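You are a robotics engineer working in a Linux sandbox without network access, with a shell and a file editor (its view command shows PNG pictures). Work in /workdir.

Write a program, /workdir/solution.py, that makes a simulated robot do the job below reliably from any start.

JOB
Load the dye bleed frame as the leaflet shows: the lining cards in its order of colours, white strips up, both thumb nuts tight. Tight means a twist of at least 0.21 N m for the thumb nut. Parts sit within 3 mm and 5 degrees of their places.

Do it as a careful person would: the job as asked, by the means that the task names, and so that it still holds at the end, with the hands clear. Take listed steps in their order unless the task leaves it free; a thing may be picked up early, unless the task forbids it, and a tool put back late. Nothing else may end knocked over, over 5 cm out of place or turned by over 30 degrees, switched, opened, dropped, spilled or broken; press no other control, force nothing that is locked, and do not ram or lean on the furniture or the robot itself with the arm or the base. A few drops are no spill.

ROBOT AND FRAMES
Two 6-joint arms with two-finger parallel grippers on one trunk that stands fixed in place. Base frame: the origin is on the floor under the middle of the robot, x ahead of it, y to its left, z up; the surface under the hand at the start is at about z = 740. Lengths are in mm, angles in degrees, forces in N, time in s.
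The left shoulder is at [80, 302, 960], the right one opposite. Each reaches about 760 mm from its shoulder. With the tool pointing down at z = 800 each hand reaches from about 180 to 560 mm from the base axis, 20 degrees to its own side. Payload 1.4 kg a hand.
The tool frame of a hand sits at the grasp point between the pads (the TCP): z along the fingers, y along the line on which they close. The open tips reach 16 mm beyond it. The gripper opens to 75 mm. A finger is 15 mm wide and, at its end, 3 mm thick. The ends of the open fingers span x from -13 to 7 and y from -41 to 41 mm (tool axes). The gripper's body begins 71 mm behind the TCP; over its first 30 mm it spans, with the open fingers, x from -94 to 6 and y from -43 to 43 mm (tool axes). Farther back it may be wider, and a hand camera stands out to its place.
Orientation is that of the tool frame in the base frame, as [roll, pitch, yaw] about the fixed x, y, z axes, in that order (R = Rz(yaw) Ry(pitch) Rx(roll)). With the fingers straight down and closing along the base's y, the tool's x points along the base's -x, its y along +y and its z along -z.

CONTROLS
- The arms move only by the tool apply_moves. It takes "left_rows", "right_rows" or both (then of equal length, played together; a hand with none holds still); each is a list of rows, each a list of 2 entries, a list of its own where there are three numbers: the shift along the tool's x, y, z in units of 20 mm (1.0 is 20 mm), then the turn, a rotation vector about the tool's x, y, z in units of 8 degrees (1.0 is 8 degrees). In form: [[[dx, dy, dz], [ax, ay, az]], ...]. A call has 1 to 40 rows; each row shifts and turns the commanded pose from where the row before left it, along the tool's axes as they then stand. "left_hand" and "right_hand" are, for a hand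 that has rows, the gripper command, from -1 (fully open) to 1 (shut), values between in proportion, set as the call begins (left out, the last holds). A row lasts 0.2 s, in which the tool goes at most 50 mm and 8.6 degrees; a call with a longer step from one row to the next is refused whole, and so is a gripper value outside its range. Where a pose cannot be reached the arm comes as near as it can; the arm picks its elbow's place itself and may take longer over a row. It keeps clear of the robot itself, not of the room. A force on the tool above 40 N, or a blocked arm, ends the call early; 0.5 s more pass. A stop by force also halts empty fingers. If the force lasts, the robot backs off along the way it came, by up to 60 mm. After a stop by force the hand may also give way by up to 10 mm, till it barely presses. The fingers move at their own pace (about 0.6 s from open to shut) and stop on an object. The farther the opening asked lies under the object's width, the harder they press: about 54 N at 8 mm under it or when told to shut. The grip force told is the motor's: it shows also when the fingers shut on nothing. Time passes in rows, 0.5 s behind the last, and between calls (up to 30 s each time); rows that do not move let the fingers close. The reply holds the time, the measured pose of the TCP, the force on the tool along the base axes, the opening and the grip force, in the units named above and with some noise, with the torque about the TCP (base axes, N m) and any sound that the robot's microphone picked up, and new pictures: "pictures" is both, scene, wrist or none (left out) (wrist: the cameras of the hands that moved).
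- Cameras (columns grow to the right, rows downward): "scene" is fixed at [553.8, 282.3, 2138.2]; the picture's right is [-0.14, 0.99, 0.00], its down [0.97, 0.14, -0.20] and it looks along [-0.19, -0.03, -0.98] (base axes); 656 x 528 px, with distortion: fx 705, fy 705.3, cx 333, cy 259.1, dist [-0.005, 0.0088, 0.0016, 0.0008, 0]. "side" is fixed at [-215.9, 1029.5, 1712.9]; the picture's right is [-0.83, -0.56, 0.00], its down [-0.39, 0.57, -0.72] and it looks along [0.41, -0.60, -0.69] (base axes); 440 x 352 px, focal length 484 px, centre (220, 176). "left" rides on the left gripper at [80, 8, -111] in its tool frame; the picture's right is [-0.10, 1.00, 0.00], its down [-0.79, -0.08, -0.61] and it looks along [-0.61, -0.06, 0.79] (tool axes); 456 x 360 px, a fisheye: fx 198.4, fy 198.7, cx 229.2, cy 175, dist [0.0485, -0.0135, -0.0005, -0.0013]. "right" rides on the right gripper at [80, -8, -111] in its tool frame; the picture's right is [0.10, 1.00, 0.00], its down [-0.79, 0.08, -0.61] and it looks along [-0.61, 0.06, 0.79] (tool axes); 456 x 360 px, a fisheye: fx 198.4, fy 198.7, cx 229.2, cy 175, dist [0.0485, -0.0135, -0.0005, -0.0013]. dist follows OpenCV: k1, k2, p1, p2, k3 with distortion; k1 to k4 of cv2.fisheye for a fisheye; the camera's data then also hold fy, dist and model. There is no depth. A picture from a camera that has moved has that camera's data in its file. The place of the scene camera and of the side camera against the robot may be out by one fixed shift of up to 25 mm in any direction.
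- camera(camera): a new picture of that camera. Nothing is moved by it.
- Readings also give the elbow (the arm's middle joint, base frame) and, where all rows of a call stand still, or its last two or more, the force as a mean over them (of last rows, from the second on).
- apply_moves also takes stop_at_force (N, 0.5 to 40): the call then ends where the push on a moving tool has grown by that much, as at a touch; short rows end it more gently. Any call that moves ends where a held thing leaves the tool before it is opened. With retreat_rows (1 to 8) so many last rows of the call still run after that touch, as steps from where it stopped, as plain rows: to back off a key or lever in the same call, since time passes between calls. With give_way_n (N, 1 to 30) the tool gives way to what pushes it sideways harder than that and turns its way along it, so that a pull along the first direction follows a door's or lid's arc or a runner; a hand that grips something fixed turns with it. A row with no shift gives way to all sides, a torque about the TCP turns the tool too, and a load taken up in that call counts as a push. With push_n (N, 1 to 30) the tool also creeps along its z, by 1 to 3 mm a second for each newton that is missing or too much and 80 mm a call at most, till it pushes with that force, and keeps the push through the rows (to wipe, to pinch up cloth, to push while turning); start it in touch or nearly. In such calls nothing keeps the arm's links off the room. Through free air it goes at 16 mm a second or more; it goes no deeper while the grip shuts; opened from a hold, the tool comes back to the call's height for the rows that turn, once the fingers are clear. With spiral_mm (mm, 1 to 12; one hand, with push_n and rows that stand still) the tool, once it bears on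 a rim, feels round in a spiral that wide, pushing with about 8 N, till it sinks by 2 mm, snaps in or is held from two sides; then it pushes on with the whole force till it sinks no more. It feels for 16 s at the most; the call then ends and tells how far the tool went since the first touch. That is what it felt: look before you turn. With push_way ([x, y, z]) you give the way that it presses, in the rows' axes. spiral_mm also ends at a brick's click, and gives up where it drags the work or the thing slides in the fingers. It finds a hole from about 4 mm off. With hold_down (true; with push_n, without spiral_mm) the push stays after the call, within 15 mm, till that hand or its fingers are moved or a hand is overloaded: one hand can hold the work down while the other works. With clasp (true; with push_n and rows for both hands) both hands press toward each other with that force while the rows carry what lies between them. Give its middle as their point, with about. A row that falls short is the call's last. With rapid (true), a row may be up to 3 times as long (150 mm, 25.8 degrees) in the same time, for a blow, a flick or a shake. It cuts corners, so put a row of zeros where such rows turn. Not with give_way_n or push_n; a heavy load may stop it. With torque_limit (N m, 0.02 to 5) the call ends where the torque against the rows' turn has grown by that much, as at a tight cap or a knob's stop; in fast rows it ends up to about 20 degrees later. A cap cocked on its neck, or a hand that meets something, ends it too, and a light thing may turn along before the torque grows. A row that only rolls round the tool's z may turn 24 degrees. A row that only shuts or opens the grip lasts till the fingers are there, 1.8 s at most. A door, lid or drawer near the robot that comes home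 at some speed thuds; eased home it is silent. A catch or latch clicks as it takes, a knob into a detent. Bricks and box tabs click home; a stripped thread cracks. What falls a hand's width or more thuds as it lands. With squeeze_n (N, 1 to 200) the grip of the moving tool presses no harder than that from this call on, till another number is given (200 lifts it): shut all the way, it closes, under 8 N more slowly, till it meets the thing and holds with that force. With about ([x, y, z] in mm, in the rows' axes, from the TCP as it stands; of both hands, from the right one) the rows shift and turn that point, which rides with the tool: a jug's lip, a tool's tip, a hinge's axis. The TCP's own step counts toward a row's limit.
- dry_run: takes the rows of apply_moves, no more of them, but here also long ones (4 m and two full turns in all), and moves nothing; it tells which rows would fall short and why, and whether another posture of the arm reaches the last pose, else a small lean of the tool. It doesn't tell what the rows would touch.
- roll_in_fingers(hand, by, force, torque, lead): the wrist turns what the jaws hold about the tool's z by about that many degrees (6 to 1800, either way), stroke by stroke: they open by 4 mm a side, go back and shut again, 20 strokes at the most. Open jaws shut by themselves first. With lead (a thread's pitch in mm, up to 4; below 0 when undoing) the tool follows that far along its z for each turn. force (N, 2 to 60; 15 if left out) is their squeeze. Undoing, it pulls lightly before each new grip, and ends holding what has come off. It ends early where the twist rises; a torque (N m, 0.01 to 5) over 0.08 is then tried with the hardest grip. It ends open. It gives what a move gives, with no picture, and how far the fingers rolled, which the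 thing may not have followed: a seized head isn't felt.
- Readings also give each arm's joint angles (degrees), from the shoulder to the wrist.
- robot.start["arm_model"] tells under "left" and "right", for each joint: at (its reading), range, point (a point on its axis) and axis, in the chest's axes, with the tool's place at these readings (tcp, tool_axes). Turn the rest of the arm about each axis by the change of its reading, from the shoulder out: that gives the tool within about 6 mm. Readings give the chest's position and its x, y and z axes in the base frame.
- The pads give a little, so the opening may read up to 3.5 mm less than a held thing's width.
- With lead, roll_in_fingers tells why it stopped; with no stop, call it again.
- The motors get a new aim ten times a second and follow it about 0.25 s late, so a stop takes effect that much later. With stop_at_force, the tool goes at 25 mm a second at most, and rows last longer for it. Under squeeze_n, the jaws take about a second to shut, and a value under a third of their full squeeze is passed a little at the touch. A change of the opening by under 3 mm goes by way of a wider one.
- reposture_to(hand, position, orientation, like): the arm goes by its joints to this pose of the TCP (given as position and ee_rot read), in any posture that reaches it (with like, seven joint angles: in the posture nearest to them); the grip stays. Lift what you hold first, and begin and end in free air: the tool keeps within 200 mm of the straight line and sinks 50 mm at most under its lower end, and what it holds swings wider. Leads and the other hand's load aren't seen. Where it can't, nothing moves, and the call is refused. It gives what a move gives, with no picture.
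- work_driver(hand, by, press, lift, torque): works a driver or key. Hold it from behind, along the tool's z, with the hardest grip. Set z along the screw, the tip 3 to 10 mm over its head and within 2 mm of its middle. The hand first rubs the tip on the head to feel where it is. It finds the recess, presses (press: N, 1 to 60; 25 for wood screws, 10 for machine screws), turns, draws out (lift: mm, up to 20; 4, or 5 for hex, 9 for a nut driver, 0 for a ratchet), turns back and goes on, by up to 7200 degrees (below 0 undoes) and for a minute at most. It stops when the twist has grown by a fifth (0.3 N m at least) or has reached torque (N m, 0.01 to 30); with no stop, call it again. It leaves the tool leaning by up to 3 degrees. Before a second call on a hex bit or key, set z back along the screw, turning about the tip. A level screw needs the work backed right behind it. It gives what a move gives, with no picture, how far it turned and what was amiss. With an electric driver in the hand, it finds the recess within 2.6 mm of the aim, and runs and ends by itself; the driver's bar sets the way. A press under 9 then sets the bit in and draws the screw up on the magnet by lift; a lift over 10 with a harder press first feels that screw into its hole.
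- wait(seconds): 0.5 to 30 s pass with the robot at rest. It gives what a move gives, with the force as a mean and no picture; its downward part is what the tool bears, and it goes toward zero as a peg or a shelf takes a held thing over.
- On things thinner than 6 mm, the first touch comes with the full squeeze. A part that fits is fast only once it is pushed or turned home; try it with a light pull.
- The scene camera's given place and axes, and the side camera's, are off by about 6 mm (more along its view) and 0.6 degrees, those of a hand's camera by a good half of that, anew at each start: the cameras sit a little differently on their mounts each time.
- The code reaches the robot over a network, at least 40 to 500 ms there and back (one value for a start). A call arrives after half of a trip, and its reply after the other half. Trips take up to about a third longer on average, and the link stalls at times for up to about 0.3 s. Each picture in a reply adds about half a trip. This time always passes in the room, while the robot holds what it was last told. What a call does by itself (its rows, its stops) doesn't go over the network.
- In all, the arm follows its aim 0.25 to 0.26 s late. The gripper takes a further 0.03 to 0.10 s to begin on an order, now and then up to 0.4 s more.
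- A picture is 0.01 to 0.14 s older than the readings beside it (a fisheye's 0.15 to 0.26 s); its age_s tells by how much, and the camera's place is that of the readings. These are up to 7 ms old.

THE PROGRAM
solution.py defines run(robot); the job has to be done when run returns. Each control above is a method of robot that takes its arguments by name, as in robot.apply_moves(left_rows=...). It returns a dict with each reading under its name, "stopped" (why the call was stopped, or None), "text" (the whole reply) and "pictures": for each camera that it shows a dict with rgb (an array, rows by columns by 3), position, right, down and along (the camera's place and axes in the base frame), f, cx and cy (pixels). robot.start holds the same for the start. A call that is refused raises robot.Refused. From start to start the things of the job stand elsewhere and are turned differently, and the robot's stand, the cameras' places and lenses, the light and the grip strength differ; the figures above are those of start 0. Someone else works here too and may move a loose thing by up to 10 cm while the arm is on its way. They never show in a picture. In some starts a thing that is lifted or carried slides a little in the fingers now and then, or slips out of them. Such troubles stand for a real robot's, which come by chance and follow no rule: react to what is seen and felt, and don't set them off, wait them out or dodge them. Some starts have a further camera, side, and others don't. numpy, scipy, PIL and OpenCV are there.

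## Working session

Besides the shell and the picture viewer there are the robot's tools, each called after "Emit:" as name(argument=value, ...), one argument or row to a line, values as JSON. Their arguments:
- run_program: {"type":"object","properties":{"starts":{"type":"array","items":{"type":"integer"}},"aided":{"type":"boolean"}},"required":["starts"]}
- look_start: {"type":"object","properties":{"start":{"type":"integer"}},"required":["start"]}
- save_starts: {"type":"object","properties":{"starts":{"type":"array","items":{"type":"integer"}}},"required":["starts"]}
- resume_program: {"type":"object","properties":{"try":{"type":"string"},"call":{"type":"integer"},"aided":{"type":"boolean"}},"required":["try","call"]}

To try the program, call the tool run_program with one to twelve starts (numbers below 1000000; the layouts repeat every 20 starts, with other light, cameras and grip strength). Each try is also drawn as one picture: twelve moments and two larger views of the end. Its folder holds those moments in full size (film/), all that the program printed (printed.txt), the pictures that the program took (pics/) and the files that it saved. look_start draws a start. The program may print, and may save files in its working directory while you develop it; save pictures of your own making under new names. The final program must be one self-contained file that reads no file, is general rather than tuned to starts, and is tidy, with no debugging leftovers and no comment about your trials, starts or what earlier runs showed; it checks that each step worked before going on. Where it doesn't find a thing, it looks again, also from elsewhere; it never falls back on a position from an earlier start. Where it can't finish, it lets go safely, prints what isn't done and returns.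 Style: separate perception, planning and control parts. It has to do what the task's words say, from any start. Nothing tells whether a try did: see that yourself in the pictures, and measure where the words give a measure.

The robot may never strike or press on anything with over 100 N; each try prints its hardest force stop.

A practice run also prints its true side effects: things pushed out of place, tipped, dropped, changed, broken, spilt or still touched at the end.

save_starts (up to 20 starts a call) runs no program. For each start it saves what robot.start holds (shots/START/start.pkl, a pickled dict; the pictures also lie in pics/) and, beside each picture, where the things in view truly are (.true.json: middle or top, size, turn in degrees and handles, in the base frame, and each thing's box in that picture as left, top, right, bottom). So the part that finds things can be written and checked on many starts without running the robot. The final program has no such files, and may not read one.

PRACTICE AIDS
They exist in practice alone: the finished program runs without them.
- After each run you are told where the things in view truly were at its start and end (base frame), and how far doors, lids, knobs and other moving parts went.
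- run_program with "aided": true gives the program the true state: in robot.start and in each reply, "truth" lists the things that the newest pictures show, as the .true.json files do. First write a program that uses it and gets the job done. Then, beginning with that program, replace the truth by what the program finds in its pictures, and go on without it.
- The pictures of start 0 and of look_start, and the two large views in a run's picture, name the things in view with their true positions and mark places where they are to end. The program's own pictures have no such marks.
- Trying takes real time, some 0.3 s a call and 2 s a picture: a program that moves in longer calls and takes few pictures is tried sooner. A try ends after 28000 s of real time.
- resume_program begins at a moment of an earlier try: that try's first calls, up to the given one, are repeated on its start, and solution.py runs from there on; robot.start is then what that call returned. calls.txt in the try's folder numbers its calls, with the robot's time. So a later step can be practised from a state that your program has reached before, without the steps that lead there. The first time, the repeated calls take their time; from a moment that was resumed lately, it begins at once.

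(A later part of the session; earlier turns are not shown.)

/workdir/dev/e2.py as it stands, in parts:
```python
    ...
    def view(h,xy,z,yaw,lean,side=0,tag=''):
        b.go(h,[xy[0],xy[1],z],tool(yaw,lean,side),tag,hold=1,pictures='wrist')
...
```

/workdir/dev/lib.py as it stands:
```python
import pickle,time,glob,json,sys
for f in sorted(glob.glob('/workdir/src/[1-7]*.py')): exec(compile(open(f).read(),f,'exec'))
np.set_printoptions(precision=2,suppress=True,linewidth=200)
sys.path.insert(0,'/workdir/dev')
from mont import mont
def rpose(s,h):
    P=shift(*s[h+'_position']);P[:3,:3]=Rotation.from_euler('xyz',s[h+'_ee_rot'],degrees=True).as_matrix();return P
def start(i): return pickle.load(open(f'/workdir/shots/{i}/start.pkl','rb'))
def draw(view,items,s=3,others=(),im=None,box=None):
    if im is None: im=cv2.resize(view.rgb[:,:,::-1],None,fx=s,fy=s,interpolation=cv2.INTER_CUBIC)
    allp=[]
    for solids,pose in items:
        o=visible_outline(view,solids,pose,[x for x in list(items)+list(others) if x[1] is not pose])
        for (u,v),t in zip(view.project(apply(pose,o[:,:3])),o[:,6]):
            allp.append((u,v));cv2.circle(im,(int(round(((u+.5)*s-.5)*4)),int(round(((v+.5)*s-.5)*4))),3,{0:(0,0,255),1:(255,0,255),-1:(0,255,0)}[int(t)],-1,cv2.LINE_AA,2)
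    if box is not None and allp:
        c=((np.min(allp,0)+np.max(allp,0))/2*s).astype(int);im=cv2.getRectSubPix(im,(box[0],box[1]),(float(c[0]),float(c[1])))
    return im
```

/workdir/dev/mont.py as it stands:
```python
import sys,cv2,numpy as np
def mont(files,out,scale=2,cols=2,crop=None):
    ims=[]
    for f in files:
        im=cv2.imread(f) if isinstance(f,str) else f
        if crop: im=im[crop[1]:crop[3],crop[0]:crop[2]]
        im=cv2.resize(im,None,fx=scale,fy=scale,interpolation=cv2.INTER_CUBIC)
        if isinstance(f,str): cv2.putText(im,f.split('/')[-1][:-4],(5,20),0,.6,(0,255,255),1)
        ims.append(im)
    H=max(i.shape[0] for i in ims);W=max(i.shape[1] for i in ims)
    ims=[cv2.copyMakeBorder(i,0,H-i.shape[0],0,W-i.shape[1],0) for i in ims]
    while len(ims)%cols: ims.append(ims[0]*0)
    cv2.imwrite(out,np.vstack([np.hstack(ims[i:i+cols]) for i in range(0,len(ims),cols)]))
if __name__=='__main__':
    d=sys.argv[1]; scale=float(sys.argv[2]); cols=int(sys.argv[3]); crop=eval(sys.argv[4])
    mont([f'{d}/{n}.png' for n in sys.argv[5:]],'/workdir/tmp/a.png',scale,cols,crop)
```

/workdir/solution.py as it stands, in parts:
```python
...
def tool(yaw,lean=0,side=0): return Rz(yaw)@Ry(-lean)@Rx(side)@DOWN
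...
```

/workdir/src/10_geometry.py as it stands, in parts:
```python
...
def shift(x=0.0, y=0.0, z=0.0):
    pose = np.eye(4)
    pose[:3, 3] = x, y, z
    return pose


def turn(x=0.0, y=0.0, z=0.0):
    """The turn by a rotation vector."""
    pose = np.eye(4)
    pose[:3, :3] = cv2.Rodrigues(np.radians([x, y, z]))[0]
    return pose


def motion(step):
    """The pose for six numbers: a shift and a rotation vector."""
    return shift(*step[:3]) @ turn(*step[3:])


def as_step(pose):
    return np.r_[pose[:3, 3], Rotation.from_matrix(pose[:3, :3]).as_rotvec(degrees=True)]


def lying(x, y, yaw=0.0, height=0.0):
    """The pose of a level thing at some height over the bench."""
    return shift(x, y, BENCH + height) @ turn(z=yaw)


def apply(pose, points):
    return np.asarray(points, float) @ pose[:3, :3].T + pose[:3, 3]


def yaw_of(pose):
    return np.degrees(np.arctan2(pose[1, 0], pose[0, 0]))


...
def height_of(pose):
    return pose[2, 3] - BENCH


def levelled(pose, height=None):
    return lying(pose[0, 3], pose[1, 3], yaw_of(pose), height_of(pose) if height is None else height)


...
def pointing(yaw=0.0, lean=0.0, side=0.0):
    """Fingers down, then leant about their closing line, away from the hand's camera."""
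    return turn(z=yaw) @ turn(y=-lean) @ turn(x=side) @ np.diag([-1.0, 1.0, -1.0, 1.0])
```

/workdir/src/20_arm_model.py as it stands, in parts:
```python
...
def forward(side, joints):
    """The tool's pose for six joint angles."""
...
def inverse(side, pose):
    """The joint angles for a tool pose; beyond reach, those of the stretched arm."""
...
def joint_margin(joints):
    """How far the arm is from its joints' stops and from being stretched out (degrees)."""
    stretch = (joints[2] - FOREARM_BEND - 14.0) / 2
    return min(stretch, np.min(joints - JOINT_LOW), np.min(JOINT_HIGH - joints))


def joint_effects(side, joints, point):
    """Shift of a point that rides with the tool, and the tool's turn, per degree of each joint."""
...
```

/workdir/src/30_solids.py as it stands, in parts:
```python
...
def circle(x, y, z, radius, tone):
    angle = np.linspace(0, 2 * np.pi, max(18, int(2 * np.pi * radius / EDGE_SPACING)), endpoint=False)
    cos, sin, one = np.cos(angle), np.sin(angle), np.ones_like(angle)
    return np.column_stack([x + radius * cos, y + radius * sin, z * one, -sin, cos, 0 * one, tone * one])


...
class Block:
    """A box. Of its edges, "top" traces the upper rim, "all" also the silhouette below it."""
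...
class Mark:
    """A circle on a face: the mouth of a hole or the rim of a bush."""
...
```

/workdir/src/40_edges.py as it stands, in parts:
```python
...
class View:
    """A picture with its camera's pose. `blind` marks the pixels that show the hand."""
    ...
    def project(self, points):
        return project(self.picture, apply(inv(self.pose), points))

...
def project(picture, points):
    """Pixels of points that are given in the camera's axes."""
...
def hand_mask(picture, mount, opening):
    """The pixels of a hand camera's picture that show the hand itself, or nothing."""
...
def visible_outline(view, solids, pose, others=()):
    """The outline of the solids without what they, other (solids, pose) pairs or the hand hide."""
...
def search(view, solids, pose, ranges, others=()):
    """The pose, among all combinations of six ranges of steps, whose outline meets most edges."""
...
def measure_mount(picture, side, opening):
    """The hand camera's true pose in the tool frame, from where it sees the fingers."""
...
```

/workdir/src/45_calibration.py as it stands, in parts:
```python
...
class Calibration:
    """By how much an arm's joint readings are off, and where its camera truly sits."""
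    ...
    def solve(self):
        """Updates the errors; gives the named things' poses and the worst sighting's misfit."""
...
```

View /workdir/tmp/a.png

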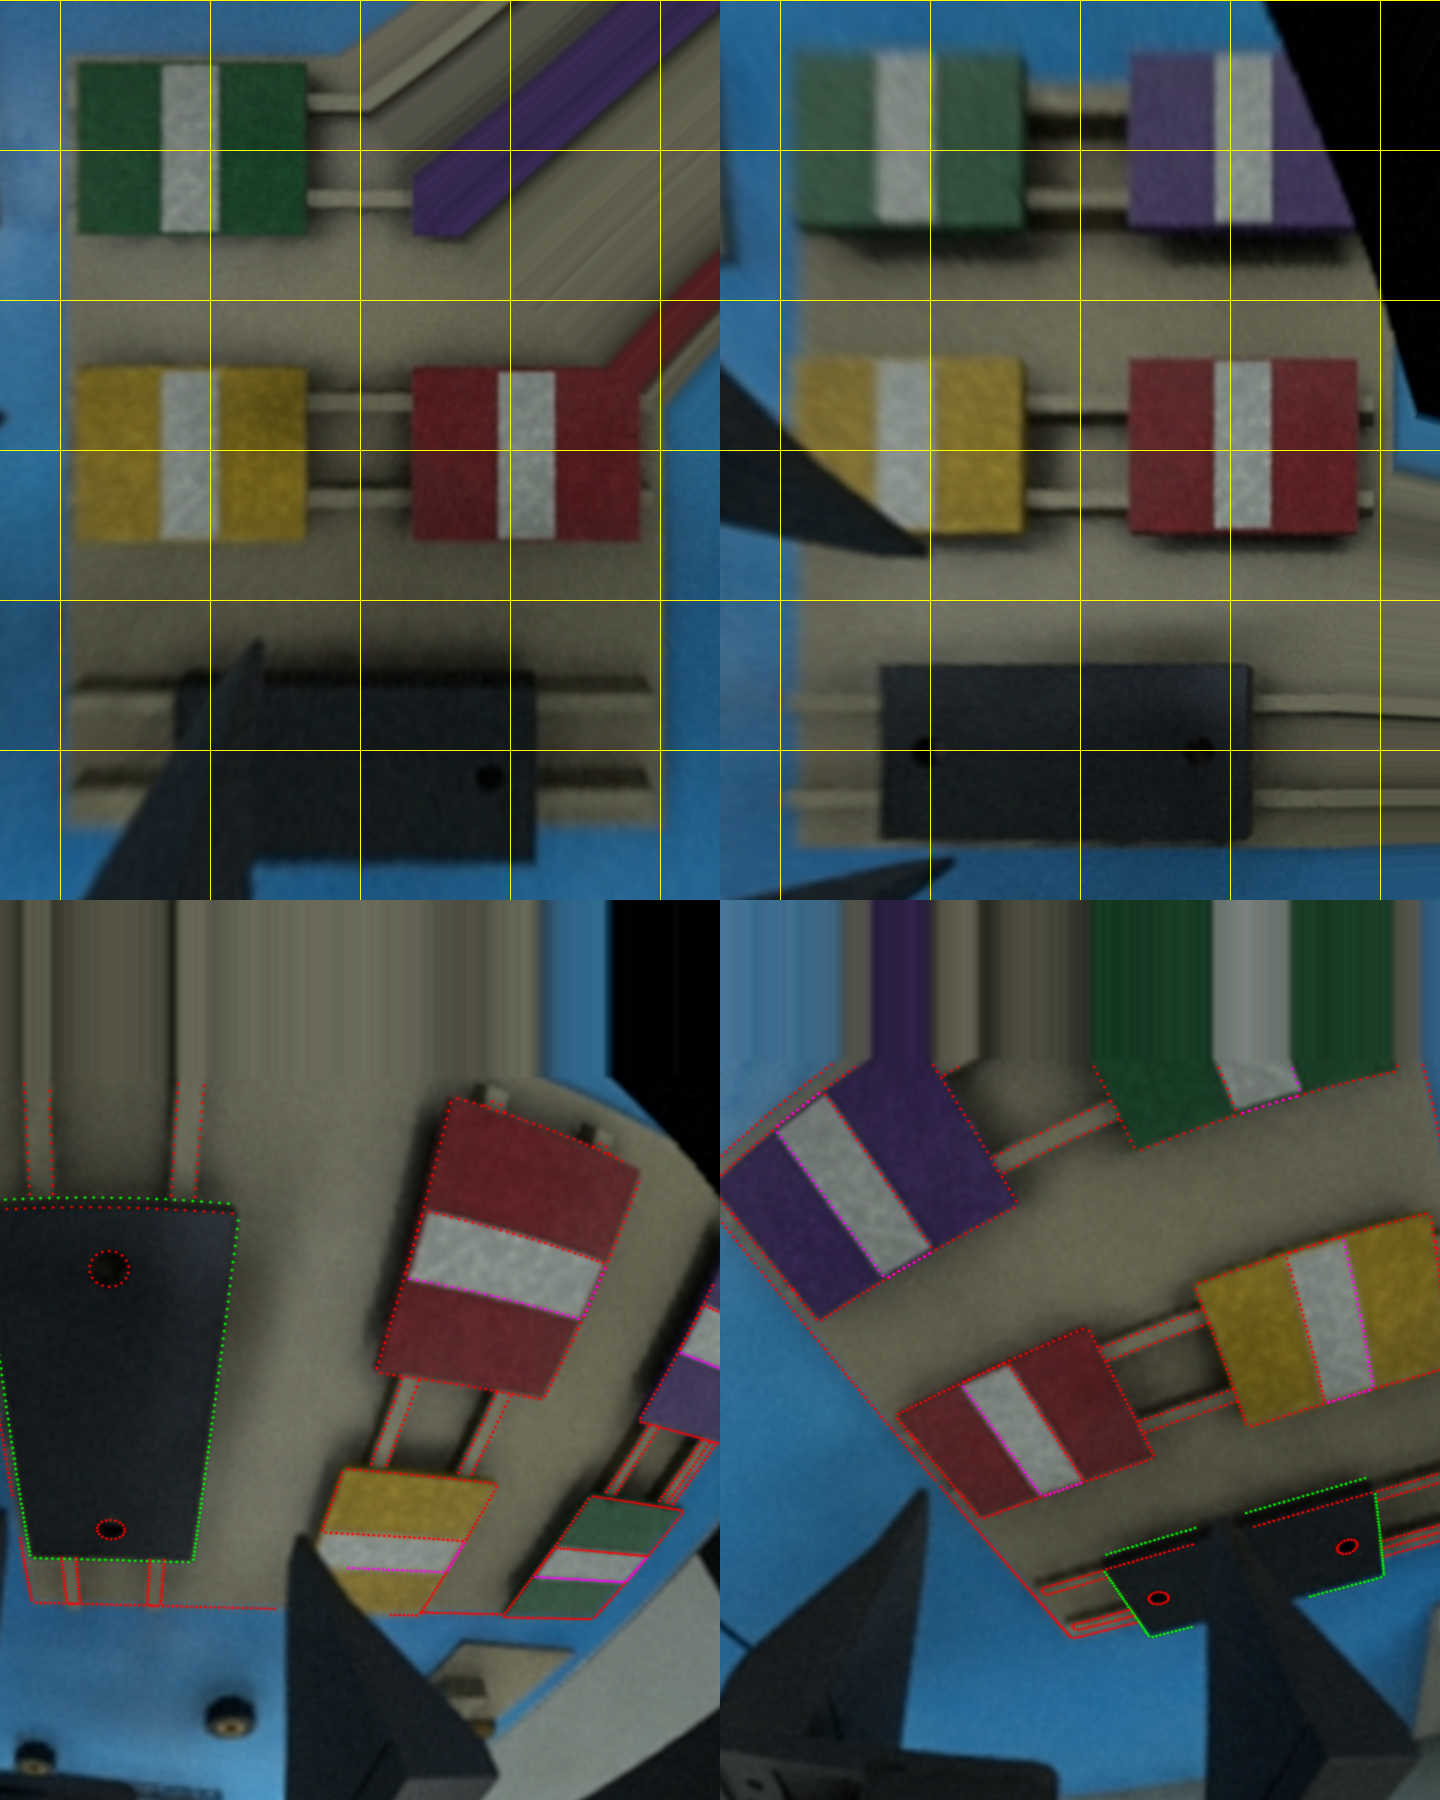

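```bash
cd /workdir/src
cat > 35_kit.py <<'E'
# ======================================================================================
# The kit. A part's frame lies in the middle of its underside, x along its length.
# ======================================================================================


class Kind:
    """A kind of thing: its solids, its height, and the width at which the fingers hold it."""

    def __init__(self, name, solids, height, width=None, is_round=False):
        self.name, self.solids, self.height = name, solids, height
        self.width, self.is_round = width, is_round


HOLES = [(27.0, 35.0), (27.0, -35.0), (-27.0, 35.0), (-27.0, -35.0)]
STUDS = [(43.0, 0.0), (-43.0, 0.0)]
DECK, HOLE_FLOOR, STUD_TOP, TRAY_FLOOR, RAIL_TOP = 18.0, 4.0, 86.0, 4.0, 12.0

BASE = Kind("base", [Block(129.6, 95.7, 0, DECK)] + [Mark(5.4, DECK, *hole) for hole in HOLES]
            + [Rod(4, DECK, STUD_TOP, *stud) for stud in STUDS], STUD_TOP)
PIN = Kind("pin", [Rod(5, 0, 60, traced=("sides", "top", "bottom"), chamfer=1.5)], 60, 10, True)
PLATE = Kind("plate", [Block(76, 58, 0, 6, traced="all", tone=1)], 6, 58)
CARDS = {colour: Kind(colour + " card", [Block(75, 57, 0, 3, traced="all"), Block(19, 57, 3, 3, tone=1)], 3, 57)
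         for colour in ("red", "green", "yellow", "purple")}
TOP_PLATE = Kind("top plate", [Block(116, 56, 0, 8, traced="all", tone=-1)]
                 + [Mark(4.7, 8, *stud, tone=0) for stud in STUDS], 8, 56)
WASHER = Kind("washer", [Rod(12, 0, 3, traced=("top", "bottom")), Mark(4.5, 3, tone=0)], 3, 24, True)
NUT = Kind("thumb nut", [Rod(14, 5, 16, traced=("sides", "top", "bottom"), tone=-1),
                         Rod(9, 0, 5, traced=(), tone=-1), Mark(6.9, 16, tone=1), Mark(4.3, 16)], 16, 28, True)

RAILS = [Block(189, 5.6, TRAY_FLOOR, RAIL_TOP, 0, row + side) for row in (-100, 0, 100) for side in (-16, 16)]
PLATE_TRAY = Kind("plate tray", [Block(210, 270, 0, TRAY_FLOOR)] + RAILS, RAIL_TOP)
CARD_TRAY = Kind("card tray", [Block(210, 270, 0, TRAY_FLOOR)] + RAILS, RAIL_TOP)
PIN_TRAY = Kind("pin tray", [Block(228, 83, 0, TRAY_FLOOR, 0, -21.5), Block(168, 26, TRAY_FLOOR, 18)]
                + [Block(13, 13, TRAY_FLOOR, RAIL_TOP, x, -46.5, traced=None) for x in (-30, 30)], 18)

# What each tray is packed with: kind, x, y, height.
PACKING = {
    PLATE_TRAY: [(PLATE, x, y, RAIL_TOP) for x, y in ((-55, -100), (55, -100), (-55, 0), (55, 0), (55, 100))],
    CARD_TRAY: [(CARDS["red"], 55, 0, RAIL_TOP), (CARDS["green"], -55, -100, RAIL_TOP),
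                (CARDS["yellow"], -55, 0, RAIL_TOP), (CARDS["purple"], 55, -100, RAIL_TOP),
                (TOP_PLATE, 0, 100, RAIL_TOP)],
    PIN_TRAY: [(PIN, x, 0, TRAY_FLOOR) for x in (-66, -22, 22, 66)]
              + [(WASHER, x, -46.5, RAIL_TOP) for x in (-30, 30)],
}


E
cat > 60_control.py <<'E'
# ======================================================================================
# Control: one arm, moved in true bench coordinates in spite of its joints' friction.
# ======================================================================================

ROW_SHIFT, ROW_TURN, MOST_ROWS = 20.0, 8.0, 40
STILL = [[0.0, 0.0, 0.0], [0.0, 0.0, 0.0]]
JOINT_SCATTER = np.array([0.10, 0.17, 0.22, 0.15, 0.12, 0.11])
JOINT_SETS = [np.array(moving) for moving in itertools.product([False, True], repeat=6) if any(moving)]


class Arm:
    """Keeps track of the commanded pose and learns how far each joint trails its command."""

    def __init__(self, robot, side):
        self.robot, self.side = robot, side
        self.calibration = Calibration(side)
        self.lead_up = np.array([0.21, 0.66, 0.40, 0.22, 0.24, 0.25])
        self.lead_down = np.array([-0.21, -0.90, -0.58, -0.36, -0.24, -0.25])
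        self.read(robot.start)
        self.aim = forward(side, self.joints)

    def read(self, reply):
        side = self.side
        pose = shift(*reply[side + "_position"])
        pose[:3, :3] = Rotation.from_euler("xyz", reply[side + "_ee_rot"], degrees=True).as_matrix()
        self.reply, self.joints = reply, inverse(side, pose)
        self.opening = reply[side + "_grip_width"]
        self.force = np.array(reply[side + "_contact_force"], float)
        self.moment = np.array(reply[side + "_moment"], float)

    @property
    def pose(self):
        return self.calibration.tool(self.joints)

    def look(self):
        self.read(self.robot.camera(camera=self.side))
        picture, mount = self.reply["pictures"][self.side], self.calibration.mount
        return View(picture, self.pose @ mount, hand_mask(picture, mount, self.opening))

    def rows_to(self, joints):
        """Rows that take the commanded pose to these joint angles, rounded as the robot rounds."""
        goal, rows = forward(self.side, joints), []
        step = as_step(inv(self.aim) @ goal)
        for left in range(int(max(norm(step[:3]) / 48, norm(step[3:]) / 8.3)) + 1, 0, -1):
            step = as_step(inv(self.aim) @ goal) / left
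            step = np.r_[step[:3].round(1), step[3:].round(2)]
            self.aim = self.aim @ motion(step)
            rows.append([(step[:3] / ROW_SHIFT).tolist(), (step[3:] / ROW_TURN).tolist()])
        return rows

    def play(self, rows, **options):
        """Sends rows; tells whether they all ran."""
        for first in range(0, len(rows), MOST_ROWS):
            self.read(self.robot.apply_moves(**{self.side + "_rows": rows[first:first + MOST_ROWS]}, **options))
            if self.reply["stopped"]:
                self.forget_aim()
                return False
        return True

    def forget_aim(self):
        """After the robot has set its own commanded pose, takes it to be where the arm rests."""
        self.aim = forward(self.side, self.joints + (self.lead_up + self.lead_down) / 2)

    def lead(self, way):
        """By how much the command must lead joints that move up (1), down (-1) or stay (0)."""
        return (self.lead_up + self.lead_down) / 2 + way * (self.lead_up - self.lead_down) / 2

    def learn_lead(self, way):
        surprise = (inverse(self.side, self.aim) - self.joints - self.lead(way)).clip(-0.6, 0.6)
        surprise *= 0.25 * (np.abs(way) > 0.99)
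        self.lead_up += surprise * np.where(way > 0, 1.0, 0.5)
        self.lead_down += surprise * np.where(way < 0, 1.0, 0.5)

    def follow(self, path, in_touch=False, **options):
        """Moves through joint angles, one row each."""
        rows, trailing = [], self.joints
        for joints in path:
            trailing = trailing.clip(joints - 0.12, joints + 0.12)
            way = (joints - trailing) / 0.12
            rows += self.rows_to(joints + self.lead(way))
        ran = self.play(rows, **options)
        if ran and not in_touch:
            self.learn_lead(way)
        return ran

    def glide(self, goal, stride=8.0, in_touch=False, **options):
        """Moves the tool straight to a pose, by `stride` mm a row."""
        return self.follow([self.calibration.joints(pose) for pose in straight(self.pose, goal, stride)],
                           in_touch, **options)

    def miss(self, goal, point):
        """What is left of the way to a pose: the shift of a point of the tool, and the turn."""
        return np.r_[apply(goal, point) - apply(self.pose, point), as_step(goal @ inv(self.pose))[3:]]

    def settle(self, goal, point, tolerance, tries=12):
        """Brings a point of the tool to where the pose has it, moving as few joints as will do."""
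        for _ in range(tries):
            miss = self.miss(goal, point) / tolerance
            if within(miss):
                return True
            effects = joint_effects(self.side, self.joints + self.calibration.offsets, apply(self.pose, point))
            step = steadiest_step(effects / np.reshape(tolerance, (6, 1)), miss)
            way = np.sign(step)
            if not self.play(self.rows_to(self.joints + step + self.lead(way))):
                return False
            self.learn_lead(way)
        return within(self.miss(goal, point) / tolerance)

    def open(self, opening):
        self.play([STILL] * 2, **{self.side + "_hand": float(np.clip(1 - 2 * opening / FULL_OPENING, -1, 1))})

    def shut(self, squeeze):
        self.play([STILL] * 6, squeeze_n=squeeze, **{self.side + "_hand": 1.0})


def straight(start, goal, stride):
    shifted, turned = goal[:3, 3] - start[:3, 3], as_step(goal @ inv(start))[3:]
    count = int(max(norm(shifted) / stride, norm(turned) / min(7.0, stride / 2))) + 1
    return [shift(*(start[:3, 3] + share * shifted)) @ turn(*(share * turned)) @ shift(*-start[:3, 3]) @ start
            for share in np.arange(1, count + 1) / count]


def within(miss):
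    """Whether a miss, in units of its tolerances, is small enough."""
    return max(norm(miss[:2]), abs(miss[2]), norm(miss[3:5]), abs(miss[5])) < 1


def steadiest_step(effects, miss):
    """The joint step that leaves the least miss, counting the scatter of every joint it moves."""
    scatter = np.square(effects * JOINT_SCATTER).sum(axis=0)
    best_cost, best = np.inf, None
    for moving in JOINT_SETS:
        step = np.zeros(6)
        used = effects[:, moving]
        step[moving] = np.linalg.solve(used.T @ used + 0.02 * np.eye(moving.sum()), used.T @ miss)
        cost = np.square(miss - effects @ step).sum() + scatter[moving].sum()
        if cost < best_cost:
            best_cost, best = cost, step
    return best


E
cat > /workdir/dev/x0.py <<'E'
# ---- experiment helpers
import pickle,time
np.set_printoptions(precision=2,suppress=True,linewidth=200)
TIP=14.0
OUT=open('out.txt','w')
def say(*a): print(*a,file=OUT,flush=True)
def grip_pose(x,y,h,yaw,lean):
    R=pointing(yaw,lean);low=min(apply(R,[[7,0,TIP],[-4.6,0,TIP]])[:,2]);P=apply(R,[1+.07*lean,0,TIP-3])
    return shift(x-P[0],y-P[1],BENCH+h-low)@R
def travel(a,goal,stride=30):
    q0=a.joints;q1=a.calibration.joints(goal);z0=a.pose[2,3];z1=goal[2,3]
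    n=int(max(norm(goal[:3,3]-a.pose[:3,3])/stride,abs(q1-q0).max()/(stride/5)))+1;path=[]
    for s in np.arange(1,n+1)/n:
        P=a.calibration.tool(q0+s*(q1-q0));path.append(a.calibration.joints(shift(z=max(0,z0+s*(z1-z0)-P[2,3]))@P))
    assert min(map(joint_margin,path))>0,(q1,)
    a.follow(path)
def up(P,d): return shift(z=d)@P
def goto(a,P,safe=860,d=30):
    if a.pose[2,3]<safe-3: a.glide(up(a.pose,safe-a.pose[2,3]),20)
    travel(a,up(P,max(0,safe-P[2,3])))
    if P[2,3]<safe: a.glide(P,15)
def truths(rep):
    D={}
    for t in sorted(rep['truth'],key=lambda t:t['centre']): D.setdefault(t['name'],[]).append(lying(*t['centre'][:2],t['yaw'],t['foot_top_z'][0]-740))
    return D
NP=[0]
def keep(view,items,tag):
    s=3;im=cv2.resize(view.rgb[:,:,::-1],None,fx=s,fy=s,interpolation=cv2.INTER_CUBIC)
    for solids,pose in items:
        o=visible_outline(view,solids,pose,[x for x in items if x[1] is not pose])
        for (u,v),t in zip(view.project(apply(pose,o[:,:3])),o[:,6]): cv2.circle(im,(int(((u+.5)*s-.5)*4),int(((v+.5)*s-.5)*4)),3,(0,0,255),-1,cv2.LINE_AA,2)
    NP[0]+=1;cv2.imwrite('v%03d_%s.png'%(NP[0],tag),im[:780])
def span(r,s=1.): return np.arange(-r,r+.01,s)
def calibrate(a,solids,P,yaws):
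    c=a.calibration;c.mount=c.finger_mount=measure_mount(a.robot.start['pictures'][a.side],a.side,75)[0]
    for i,(yaw,lean,z,dx) in enumerate(yaws):
        travel(a,shift(P[0,3]+dx,P[1,3],z)@pointing(yaw,lean));v=a.look();r=span(21,1.5) if i<2 else span(9,1.5)
        S=search(v,solids,P,[r,r,[-7,0,7],[0],[0],span(6,2)]);f=fit(v,solids,S,[20,20,10,4,4,10],radii=(5,4,3,2,1.25,1.25))
        c.add('x',a.joints,v,f);pl,mis=c.solve();P=pl['x'];say('cal',f.support,c.offsets,mis)
    return P
def locate(v,solids,P,others=(),r=6,yaw=True):
    S=search(v,solids,P,[span(r),span(r),[0],[0],[0],span(3,1.5) if yaw else [0]],others)
    return fit(v,solids,S,[6,6,1,.3,.3,4 if yaw else .01],others,expected=levelled(S,round(height_of(P))) )
E
cat > /workdir/dev/x1.py <<'E'
def run(robot):
    a=Arm(robot,'left');b=Arm(robot,'right');D=truths(robot.start)
    travel(b,shift(300,-330,960)@pointing())
    B=calibrate(a,BASE.solids,D['frame base'][0],[(0,15,900,-20),(60,10,880,-20),(-60,10,880,-20),(0,0,870,10),(0,30,870,-30)])
    ZERO=np.zeros(3);FINE=np.array([.4,.4,1,.7,.7,.7])
    # fingertip height by touch, on the deck
    a.open(40)
    for lean in (0,20):
        G=B@shift(0,0,-BENCH)@grip_pose(0,0,18,0,lean) if lean else B@shift(0,0,-BENCH)@grip_pose(5,0,18,0,lean)
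        a.open(60);goto(a,up(G,10));v=a.look();B=locate(v,BASE.solids,B).pose
        for d in(5,2,0,-2,-4,-7,-10):
            a.glide(up(G,d),3,True);v=a.look();f=locate(v,BASE.solids,B);rel=inv(f.pose)@a.pose
            tips=apply(rel,[[x,y,TIP] for x in(7,-4.6) for y in(30,-30)])[:,2]-18
            say('touch',lean,d,'tips',tips,'F',a.force,'sup %.2f'%f.support,'bz %.2f'%height_of(f.pose))
        a.glide(up(G,90),15)
    # pins
    placed=[]
    for k in range(4):
        P=D['guide pin'][k];P=levelled(P,4);seen=[Rod(5,14,60,traced=('sides','top'),chamfer=1.5)]
        a.open(32);lean=(0,10,20,10)[k];yaw=0
        goto(a,up(grip_pose(*P[:2,3],50,yaw,lean),25))
        for r in(14,3):
            v=a.look();f=locate(v,seen,P,r=r,yaw=False);P=levelled(f.pose,4);keep(v,[(seen,f.pose)],'pin');say('pin',P[:3,3],f.support,height_of(f.pose))
            G=grip_pose(*P[:2,3],49,yaw,lean);a.settle(up(G,20),ZERO,FINE*2)
        a.glide(G,6);n=a.settle(G,ZERO,FINE*1.5);say('at grasp',n,a.miss(G,ZERO))
        a.shut(200);H=inv(a.pose)@P;say('w',a.opening,'H',as_step(H@turn(x=180)))
        a.glide(up(a.pose,25),5);a.glide(up(a.pose,75),20)
        v=a.look();f=fit(v,PIN.solids,a.pose@H,[1,1,1,1.5,1.5,.01]);keep(v,[(PIN.solids,f.pose)],'held');say('held',as_step(inv(a.pose@H)@f.pose),f.support);H=inv(a.pose)@f.pose
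        hx,hy=HOLES[k];yaw=yaw_of(B)+(0 if hx>0 else 0)
        def goal(B,z): 
            p=apply(B,[hx,hy,z]);return shift(*p)@turn(z=yaw-yaw_of(pointing(0)@H))@levelled(pointing(0)@H,-BENCH)@shift(*-(inv(levelled(pointing(0)@H,-BENCH))@shift())[:3,3]*-1)@inv(H) if 0 else shift(*p)@turn(z=yaw+yaw_of(P))@inv(H)
        travel(a,goal(B,105));a.glide(goal(B,26),15)
        for it in range(6):
            v=a.look();oth=[(PIN.solids,B@p) for p in placed]
            fb=locate(v,BASE.solids,B,oth+[(PIN.solids,a.pose@H)],r=4);B=fb.pose
            f=fit(v,PIN.solids,a.pose@H,[.5,.5,.5,.7,.7,.01]);H=inv(a.pose)@f.pose
            G=goal(B,20.5);tip=H[:3,3];m=a.miss(G,tip);t0=a.reply['t'];say('align',m,'sup %.2f %.2f'%(fb.support,f.support),'bz %.2f'%height_of(B))
            if within(m/(FINE*1.5)):break
            ok=a.settle(G,tip,FINE);say('  settle',ok,a.reply['t']-t0,a.miss(G,tip))
        keep(v,[(BASE.solids,B),(PIN.solids,a.pose@H)],'over')
        for z in(14,8,1):
            a.glide(goal(B,z),2,True);say('  down',z,apply(inv(B)@a.pose,tip)-[hx,hy,0],a.force)
        v=a.look();keep(v,[(BASE.solids,B),(PIN.solids,a.pose@H)],'in')
        a.open(24);a.glide(up(a.pose,25),6);placed.append(shift(hx,hy,4));a.glide(up(a.pose,30),15)
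        v=a.look();f=fit(v,seen,B@placed[-1],[1,1,3,2,2,.01]);keep(v,[(seen,f.pose)],'left');say('stands',as_step(inv(B@placed[-1])@f.pose),f.support)
    say(a.lead_up,a.lead_down)
    pickle.dump((a.calibration.__dict__,B,a.aim,a.lead_up,a.lead_down),open('state.pkl','wb'))
    print('\n'*1500)
E
cd /workdir; cat > mk.sh <<'E'
#!/bin/sh
cd /workdir; cat src/[1-6]*.py dev/x0.py dev/$1.py > solution.py; python3 -c "import ast;ast.parse(open('solution.py').read())"
E
chmod +x mk.sh; ./mk.sh x1
```

```text
(no output)
```

Emit:
run_program(
  starts=[0],
  aided=true,
)

```text
start 0: the program crashed; ended at 5 s after 3 calls; force stops 0; side effects: none; picture: runs/008_start0/film.png
truly, at the start (base frame, mm): frame base middle [488.0, 318.0, 783.0], turned -13.0 degrees; red lining card middle [415.0, -114.0, 753.0], turned -87.0 degrees; acrylic plate middle [337.0, 470.0, 755.0], turned -69.0 degrees; green lining card middle [309.0, -9.0, 753.0], turned -87.0 degrees; acrylic plate middle [298.0, 573.0, 755.0], turned -69.0 degrees; yellow lining card middle [409.0, -4.0, 753.0], turned -87.0 degrees; acrylic plate middle [431.0, 506.0, 755.0], turned -69.0 degrees; acrylic plate middle [524.0, 541.0, 755.0], turned -69.0 degrees; purple lining card middle [315.0, -119.0, 753.0], turned -87.0 degrees; guide pin middle [322.0, 250.0, 774.0], turned -94.0 degrees; guide pin middle [320.0, 206.0, 774.0], turned -94.0 degrees; guide pin middle [317.0, 162.0, 774.0], turned -94.0 degrees; acrylic plate middle [392.0, 609.0, 755.0], turned -69.0 degrees; guide pin middle [314.0, 118.0, 774.0], turned -94.0 degrees; brass washer middle [273.0, 217.0, 753.0], turned -94.0 degrees; brass washer middle [270.0, 157.0, 753.0], turned -94.0 degrees
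truly, at the end (base frame, mm): frame base middle [488.0, 318.0, 783.0], turned -13.0 degrees; red lining card middle [415.0, -114.0, 753.0], turned -87.0 degrees; acrylic plate middle [337.0, 470.0, 755.0], turned -69.0 degrees; green lining card middle [309.0, -9.0, 753.0], turned -87.0 degrees; acrylic plate middle [298.0, 573.0, 755.0], turned -69.0 degrees; yellow lining card middle [409.0, -4.0, 753.0], turned -87.0 degrees; acrylic plate middle [431.0, 506.0, 755.0], turned -69.0 degrees; acrylic plate middle [524.0, 541.0, 755.0], turned -69.0 degrees; purple lining card middle [315.0, -119.0, 753.0], turned -87.0 degrees; guide pin middle [322.0, 250.0, 774.0], turned -94.0 degrees; guide pin middle [320.0, 206.0, 774.0], turned -94.0 degrees; guide pin middle [317.0, 162.0, 774.0], turned -94.0 degrees; acrylic plate middle [392.0, 609.0, 755.0], turned -69.0 degrees; guide pin middle [314.0, 118.0, 774.0], turned -94.0 degrees; brass washer middle [273.0, 217.0, 753.0], turned -94.0 degrees; brass washer middle [270.0, 157.0, 753.0], turned -94.0 degrees
Traceback (most recent call last):
  File "solution.py", line 749, in run
    B=calibrate(a,BASE.solids,D['frame base'][0],[(0,15,900,-20),(60,10,880,-20),(-60,10,880,-20),(0,0,870,10),(0,30,870,-30)])
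  File "solution.py", line 739, in calibrate
    travel(a,shift(P[0,3]+dx,P[1,3],z)@pointing(yaw,lean));v=a.look();r=span(21,1.5) if i<2 else span(9,1.5)
                                                             ~~~~~~^^
  File "solution.py", line 597, in look
    self.read(self.robot.camera(camera=self.side))
    ~~~~~~~~~^^^^^^^^^^^^^^^^^^^^^^^^^^^^^^^^^^^^^
  File "solution.py", line 585, in read
    pose = shift(*reply[side + "_position"])
                  ~~~~~^^^^^^^^^^^^^^^^^^^^
KeyError: 'left_position'
```

```bash
cd /workdir; sed -i 's/        self.read(self.robot.camera(camera=self.side))/        self.play([STILL], pictures="wrist")/' src/60_control.py; ./mk.sh x1
```

```text
(no output)
```

Emit:
run_program(
  starts=[0],
  aided=true,
)

```text
start 0: the program crashed; ended at 85 s after 64 calls; force stops 0; side effects: bp pin3 is still touched; picture: runs/009_start0/film.png
truly, at the start (base frame, mm): frame base middle [488.0, 318.0, 783.0], turned -13.0 degrees; red lining card middle [415.0, -114.0, 753.0], turned -87.0 degrees; acrylic plate middle [337.0, 470.0, 755.0], turned -69.0 degrees; green lining card middle [309.0, -9.0, 753.0], turned -87.0 degrees; acrylic plate middle [298.0, 573.0, 755.0], turned -69.0 degrees; yellow lining card middle [409.0, -4.0, 753.0], turned -87.0 degrees; acrylic plate middle [431.0, 506.0, 755.0], turned -69.0 degrees; acrylic plate middle [524.0, 541.0, 755.0], turned -69.0 degrees; purple lining card middle [315.0, -119.0, 753.0], turned -87.0 degrees; guide pin middle [322.0, 250.0, 774.0], turned -94.0 degrees; guide pin middle [320.0, 206.0, 774.0], turned -94.0 degrees; guide pin middle [317.0, 162.0, 774.0], turned -94.0 degrees; acrylic plate middle [392.0, 609.0, 755.0],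 turned -69.0 degrees; guide pin middle [314.0, 118.0, 774.0], turned -94.0 degrees; brass washer middle [273.0, 217.0, 753.0], turned -94.0 degrees; brass washer middle [270.0, 157.0, 753.0], turned -94.0 degrees
truly, at the end (base frame, mm): frame base middle [488.0, 318.0, 783.0], turned -13.0 degrees; red lining card middle [415.0, -114.0, 753.0], turned -87.0 degrees; acrylic plate middle [337.0, 470.0, 755.0], turned -69.0 degrees; green lining card middle [309.0, -9.0, 753.0], turned -87.0 degrees; acrylic plate middle [298.0, 573.0, 755.0], turned -69.0 degrees; yellow lining card middle [409.0, -4.0, 753.0], turned -87.0 degrees; acrylic plate middle [431.0, 506.0, 755.0], turned -69.0 degrees; acrylic plate middle [524.0, 541.0, 755.0], turned -69.0 degrees; purple lining card middle [315.0, -119.0, 753.0], turned -87.0 degrees; guide pin middle [322.0, 250.0, 774.0], turned -94.0 degrees; guide pin middle [320.0, 206.0, 774.0], turned -94.0 degrees; guide pin middle [317.0, 162.0, 774.0], turned -94.0 degrees; acrylic plate middle [392.0, 609.0, 755.0], turned -69.0 degrees; guide pin middle [313.0, 119.0, 875.0], turned -94.0 degrees; brass washer middle [273.0, 217.0, 753.0], turned -94.0 degrees; brass washer middle [270.0, 157.0, 753.0], turned -94.0 degrees
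Traceback (most recent call last):
  File "solution.py", line 777, in run
    travel(a,goal(B,105));a.glide(goal(B,26),15)
    ~~~~~~^^^^^^^^^^^^^^^
  File "solution.py", line 717, in travel
    assert min(map(joint_margin,path))>0,(q1,)
           ^^^^^^^^^^^^^^^^^^^^^^^^^^^^^
AssertionError: (array([ -5.29,  69.25,  13.39,  96.5 ,  87.36, -17.73]),)
```

```bash
cd /workdir; cat runs/009_start0/out.txt; ls runs/009_start0/*.png; python3 - <<'E'
import sys;sys.path.insert(0,'dev')
from lib import *
for lean in(0,10,20,30,40):
  print(lean,[ (z,max([0]+[d for d in range(300,700,2) if joint_margin(inverse('left',shift(60+d,300,z)@pointing(0,lean)))>1.5]),min([999]+[d for d in range(100,700,2) if joint_margin(inverse('left',shift(60+d,300,z)@pointing(0,lean)))>1.5])) for z in(755,800,850,900,950,1000)])
print('side',[ (z,max([0]+[d for d in range(300,700,2) if joint_margin(inverse('left',shift(60+d,300,z)@pointing(90,20)))>1.5])) for z in(755,800,850,900,950,1000)])
E
```

```text
cal 0.9436619718309859 [-0.   -0.01 -0.07 -0.18  2.19 -0.47] [0.23]
cal 0.9594272076372315 [ 0.   -0.18  0.13 -0.24  2.07 -1.09] [1.24 1.34]
cal 0.9633251833740831 [-0.   -0.33  0.3  -0.17  2.23 -0.86] [1.2  1.57 1.17]
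cal 0.9882629107981221 [ 0.   -0.25  0.22 -0.23  2.2  -0.83] [1.25 1.52 1.54 1.51]
cal 0.9436619718309859 [ 0.   -0.33  0.37 -0.27  2.21 -1.11] [1.49 1.28 1.67 1.47 1.  ]
touch 0 5 tips [3.68 3.62 3.68 3.62] F [-2.3  0.4  0.4] sup 0.85 bz 0.84
touch 0 2 tips [1.72 1.5  1.84 1.62] F [3.2 0.3 3.8] sup 0.89 bz 0.83
touch 0 0 tips [1.75 1.51 1.85 1.62] F [-1.2 -0.3  2.9] sup 0.89 bz 0.72
touch 0 -2 tips [1.7  1.51 1.81 1.62] F [-1.3 -0.3  2.9] sup 0.87 bz 0.54
touch 0 -4 tips [1.68 1.5  1.77 1.6 ] F [1.5 0.  5.1] sup 0.87 bz 0.37
touch 0 -7 tips [1.71 1.53 1.81 1.63] F [1.3 1.7 6. ] sup 0.86 bz 0.23
touch 0 -10 tips [1.68 1.49 1.78 1.59] F [3.2 0.  7.3] sup 0.87 bz 0.26
touch 20 5 tips [4.57 4.55 8.52 8.5 ] F [ 0.4 -0.5  1.1] sup 0.93 bz 0.68
touch 20 2 tips [1.96 1.84 5.87 5.76] F [-1.9 -0.3 -0.1] sup 0.88 bz 0.70
touch 20 0 tips [0.99 1.1  4.98 5.09] F [ 0.5 -1.5  3.8] sup 0.90 bz 0.49
touch 20 -2 tips [1.04 1.16 5.02 5.14] F [-3.2  0.5  3.4] sup 0.89 bz 0.26
touch 20 -4 tips [0.99 1.09 4.98 5.08] F [-3.  -0.8  3.9] sup 0.89 bz 0.41
touch 20 -7 tips [1.02 1.14 5.02 5.13] F [-2.   0.   7.9] sup 0.90 bz -0.23
touch 20 -10 tips [0.97 1.07 4.96 5.06] F [-1.3 -0.9  9.1] sup 0.90 bz -0.07
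pin [313.96 122.01 744.  ] 0.9038461538461539 4.345292855014463
pin [315.22 123.57 744.  ] 0.8653846153846154 4.1481756413904805
at grasp True [-0.31  0.26 -0.04  0.12  0.53  0.69]
w 8.5 H [  1.77   0.45  59.03  -0.49   0.34 -86.89]
held [ 0.72 -0.23 -0.08 -0.63 -0.09  0.  ] 1.0
runs/009_start0/film.png
runs/009_start0/v001_pin.png
runs/009_start0/v002_pin.png
runs/009_start0/v003_held.png
0 [(755, 484, 100), (800, 480, 100), (850, 468, 100), (900, 450, 100), (950, 412, 100), (1000, 342, 106)]
10 [(755, 526, 102), (800, 520, 100), (850, 510, 100), (900, 494, 100), (950, 472, 100), (1000, 430, 100)]
20 [(755, 570, 146), (800, 564, 104), (850, 554, 100), (900, 538, 100), (950, 516, 100), (1000, 486, 100)]
30 [(755, 610, 192), (800, 606, 162), (850, 598, 100), (900, 582, 100), (950, 562, 100), (1000, 534, 100)]
40 [(755, 650, 232), (800, 648, 216), (850, 640, 116), (900, 628, 100), (950, 608, 100), (1000, 584, 100)]
side [(755, 526), (800, 522), (850, 510), (900, 488), (950, 446), (1000, 366)]
```

```bash
cd /workdir; python3 - <<'E'
s=open('dev/x1.py').read()
a=s.index('    # fingertip height');b=s.index('    # pins')
s=s[:a]+s[b:]
s=s.replace('lean=(0,10,20,10)[k]','lean=(20,15,5,10)[k]')
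import re
a=s.index("        def goal(B,z): ");b=s.index("        travel(a,goal")
s=s[:a]+"        def goal(B,z): return shift(*apply(B,[hx,hy,z]))@turn(z=yaw+yaw_of(P))@inv(H)\n"+s[b:]
open('dev/x1.py','w').write(s)
s=open('dev/x0.py').read().replace('TIP=14.0','TIP=15.7').replace('[[7,0,TIP],[-4.6,0,TIP]]','[[5.8,0,TIP],[-4.6,0,TIP]]');open('dev/x0.py','w').write(s)
E
./mk.sh x1
```

```text
(no output)
```

Emit:
run_program(
  starts=[0],
  aided=true,
)

```text
start 0: the program ran to its end; ended at 307 s after 299 calls; force stops 0; side effects: none; picture: runs/010_start0/film.png
truly, at the start (base frame, mm): frame base middle [488.0, 318.0, 783.0], turned -13.0 degrees; red lining card middle [415.0, -114.0, 753.0], turned -87.0 degrees; acrylic plate middle [337.0, 470.0, 755.0], turned -69.0 degrees; green lining card middle [309.0, -9.0, 753.0], turned -87.0 degrees; acrylic plate middle [298.0, 573.0, 755.0], turned -69.0 degrees; yellow lining card middle [409.0, -4.0, 753.0], turned -87.0 degrees; acrylic plate middle [431.0, 506.0, 755.0], turned -69.0 degrees; acrylic plate middle [524.0, 541.0, 755.0], turned -69.0 degrees; purple lining card middle [315.0, -119.0, 753.0], turned -87.0 degrees; guide pin middle [322.0, 250.0, 774.0], turned -94.0 degrees; guide pin middle [320.0, 206.0, 774.0], turned -94.0 degrees; guide pin middle [317.0, 162.0, 774.0], turned -94.0 degrees; acrylic plate middle [392.0, 609.0, 755.0], turned -69.0 degrees; guide pin middle [314.0, 118.0, 774.0], turned -94.0 degrees; brass washer middle [273.0, 217.0, 753.0], turned -94.0 degrees; brass washer middle [270.0, 157.0, 753.0], turned -94.0 degrees
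truly, at the end (base frame, mm): frame base middle [488.0, 318.0, 783.0], turned -13.0 degrees; red lining card middle [415.0, -114.0, 753.0], turned -87.0 degrees; acrylic plate middle [337.0, 470.0, 755.0], turned -69.0 degrees; green lining card middle [309.0, -9.0, 753.0], turned -87.0 degrees; acrylic plate middle [298.0, 573.0, 755.0], turned -69.0 degrees; yellow lining card middle [409.0, -4.0, 753.0], turned -87.0 degrees; acrylic plate middle [431.0, 506.0, 755.0], turned -69.0 degrees; acrylic plate middle [524.0, 541.0, 755.0], turned -69.0 degrees; purple lining card middle [315.0, -119.0, 753.0], turned -87.0 degrees; guide pin middle [475.0, 285.0, 770.0], turned -108.0 degrees; guide pin middle [469.0, 359.0, 774.0], turned -108.0 degrees; guide pin middle [507.0, 278.0, 774.0], turned -114.0 degrees; acrylic plate middle [392.0, 609.0, 755.0], turned -69.0 degrees; guide pin middle [522.0, 346.0, 774.0], turned -107.0 degrees; brass washer middle [273.0, 217.0, 753.0], turned -94.0 degrees; brass washer middle [270.0, 157.0, 753.0], turned -93.0 degrees
```

```bash
cd /workdir; cat runs/010_start0/out.txt; ls runs/010_start0/*.png | xargs -n1 basename | tr '\n' ' '
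```

```text
cal 0.931924882629108 [-0.   -0.01 -0.06 -0.16  2.18 -0.49] [0.23]
cal 0.964200477326969 [ 0.   -0.18  0.14 -0.23  2.06 -1.1 ] [1.17 1.26]
cal 0.9635036496350365 [-0.   -0.32  0.28 -0.21  2.26 -0.86] [1.27 1.37 1.36]
cal 0.9530516431924883 [-0.   -0.15  0.04 -0.22  2.19 -1.  ] [1.3  1.28 1.77 1.66]
cal 0.9624413145539906 [ 0.   -0.29  0.32 -0.31  2.2  -1.27] [1.52 1.01 1.89 1.67 1.25]
pin [314.75 122.4  744.  ] 0.7692307692307693 4.429020261172582
pin [315.79 122.29 744.  ] 0.8461538461538461 4.38714902954348
at grasp True [-0.46 -0.01 -0.71 -0.41 -0.08 -0.18]
w 8.4 H [ 18.61  -0.66  58.47 -14.66  16.13 -84.89]
held [-0.61 -0.07  0.11 -0.83  0.39 -0.  ] 0.9347826086956522
align [ 1.64  0.43 -3.91  0.04  0.03 -0.09] sup 0.97 0.76 bz 0.41
  settle True 7.5 [-0.3  -0.21 -0.3   0.37  0.26  0.02]
align [-0.05  2.04  0.17  0.58  0.17  0.06] sup 0.96 0.67 bz 0.94
  settle True 1.8000000000000043 [ 0.29  0.11  0.52  0.08  0.06 -0.02]
align [ 0.11  0.5   0.22  0.07  0.12 -0.02] sup 0.99 0.72 bz 0.70
  down 14 [ 0.28  0.16 14.91] [0.7 0.2 0.6]
  down 8 [0.1  0.33 8.91] [-0.3 -0.2  0.3]
  down 1 [ 0.42 -0.21  3.72] [0.8 0.  2.8]
stands [-0.03 -0.27  0.61 -0.55 -0.16  0.  ] 0.7450980392156863
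pin [316.8  165.68 744.  ] 0.8076923076923077 4.414969056360519
pin [317.62 167.57 744.  ] 0.8461538461538461 4.2930499402456235
at grasp True [ 0.11 -0.19  0.49 -0.13 -0.02 -0.38]
w 8.4 H [ 14.18   0.17  59.54 -11.08  12.19 -85.01]
held [ 0.29  0.2   0.34 -0.91  0.12  0.  ] 1.0
align [-1.93 -0.65 -7.66  0.15  0.12 -0.2 ] sup 0.98 0.75 bz 0.12
  settle False 9.900000000000006 [ 0.9  -0.33  0.88  0.07 -0.78 -0.27]
align [ 1.32 -0.91  2.01  0.1  -0.93 -0.27] sup 0.97 0.66 bz 0.99
  settle False 9.700000000000003 [ 0.67 -0.15  1.74  0.44 -0.7  -0.19]
align [ 0.69  0.84  1.63  0.68 -0.9  -0.19] sup 0.96 0.68 bz 1.05
  settle True 7.400000000000006 [-0.19 -0.    0.67  0.24 -0.64  0.47]
align [-0.58 -0.85  0.29  0.14 -0.47  0.47] sup 0.97 0.70 bz 0.83
  settle False 9.700000000000003 [-0.54 -0.35  0.61  0.45 -0.41 -0.04]
align [-0.66  0.35  0.49  0.5  -0.36 -0.04] sup 0.98 0.66 bz 0.57
  settle False 9.800000000000011 [-0.8  -0.16  0.17  0.32 -0.31 -0.3 ]
align [-0.95 -0.31  0.37  0.28 -0.27 -0.2 ] sup 0.97 0.66 bz 0.79
  settle False 9.899999999999977 [-0.73  0.09  0.58  0.37 -0.29 -0.07]
  down 14 [ 0.12 -1.45 14.35] [ 0.8 -0.1  1. ]
  down 8 [-0.11  0.82  9.69] [0.9 0.4 0.1]
  down 1 [ 0.23 -0.98  3.6 ] [-0.6  1.   2.3]
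stands [-0.05 -0.13 -0.03  0.36  0.14 -0.  ] 0.7843137254901961
pin [319.75 210.34 744.  ] 0.8461538461538461 3.723437296609063
pin [319.46 210.88 744.  ] 0.6923076923076923 4.346099029963625
at grasp True [ 0.32 -0.24 -0.04 -0.6  -0.04 -0.29]
w 8.4 H [  5.    -0.77  60.96  -3.23   4.3  -85.48]
held [-0.65  0.26 -0.16 -0.5   0.72  0.  ] 1.0
align [-1.29  0.97 -4.78  0.37 -0.24  0.18] sup 0.96 0.78 bz 0.32
  settle False 9.700000000000017 [ 0.14 -0.06 -0.19  0.26 -0.83  0.07]
align [ 0.01  0.47 -0.26  0.67 -0.85  0.07] sup 0.93 0.82 bz 0.36
  settle False 9.800000000000011 [ 0.38 -0.48 -0.49  0.44 -1.   -0.05]
align [ 0.21 -0.12 -0.51  0.67 -0.84 -0.05] sup 0.94 0.65 bz 0.27
  settle False 9.799999999999983 [ 0.22  0.16 -0.62  0.65 -0.95  0.35]
align [ 0.24 -0.04 -0.54  0.82 -0.93  0.35] sup 0.95 0.68 bz 0.37
  settle False 9.899999999999977 [ 0.03  0.48 -0.34  0.83 -0.84  0.45]
align [-0.05  0.   -0.4   0.93 -0.84  0.45] sup 0.95 0.68 bz 0.33
  settle False 9.900000000000006 [-2.68  0.08 -2.1   0.92 -0.91 -0.16]
align [-2.82  0.24 -2.22  0.94 -0.88 -0.16] sup 0.97 0.80 bz 0.10
  settle False 9.700000000000017 [-0.4   0.02 -1.72  0.83 -1.45 -0.66]
  down 14 [ 0.71 -0.23 11.25] [ 2.5  0.5 -0.9]
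  down 8 [0.   0.43 8.15] [ 0.1  0.1 -0.2]
  down 1 [ 0.24 -0.09  3.85] [-0.3 -0.6  3.9]
stands [-0.33  0.38 -0.02 -0.11 -0.81 -0.  ] 0.6862745098039216
pin [321.93 254.24 744.  ] 0.8653846153846154 3.8871810856596767
pin [322.97 256.1  744.  ] 0.9423076923076923 3.848256222374175
at grasp True [ 0.03 -0.22  1.08  0.55  0.18 -0.24]
w 8.4 H [ 10.26   0.37  59.81  -8.13   7.71 -85.48]
held [ 0.36 -0.26  0.24 -0.35 -0.07 -0.  ] 1.0
align [ 0.64  0.23 -5.67  0.39 -0.43 -0.12] sup 0.91 0.70 bz 0.37
  settle False 9.700000000000045 [ 0.06 -0.22 -1.31  0.06 -0.56 -0.38]
align [-0.05 -0.56 -1.42  0.21 -0.49 -0.38] sup 0.92 0.77 bz 0.38
  down 14 [-1.84 -0.98 17.64] [1.6 0.7 4.4]
  down 8 [-1.77 -0.04 17.44] [ 1.1 -1.1  8.3]
  down 1 [-1.46 -0.32 16.75] [ 1.   0.4 13.1]
stands [ 0.19  0.72  0.19 -0.45  0.33 -0.  ] 0.3137254901960784
[0.2  0.52 0.65 0.38 0.26 0.48] [-0.27 -0.84 -0.77 -0.34 -0.37 -0.23]
film.png v001_pin.png v002_pin.png v003_held.png v004_over.png v005_in.png v006_left.png v007_pin.png v008_pin.png v009_held.png v010_over.png v011_in.png v012_left.png v013_pin.png v014_pin.png v015_held.png v016_over.png v017_in.png v018_left.png v019_pin.png v020_pin.png v021_held.png v022_over.png v023_in.png v024_left.png 
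```

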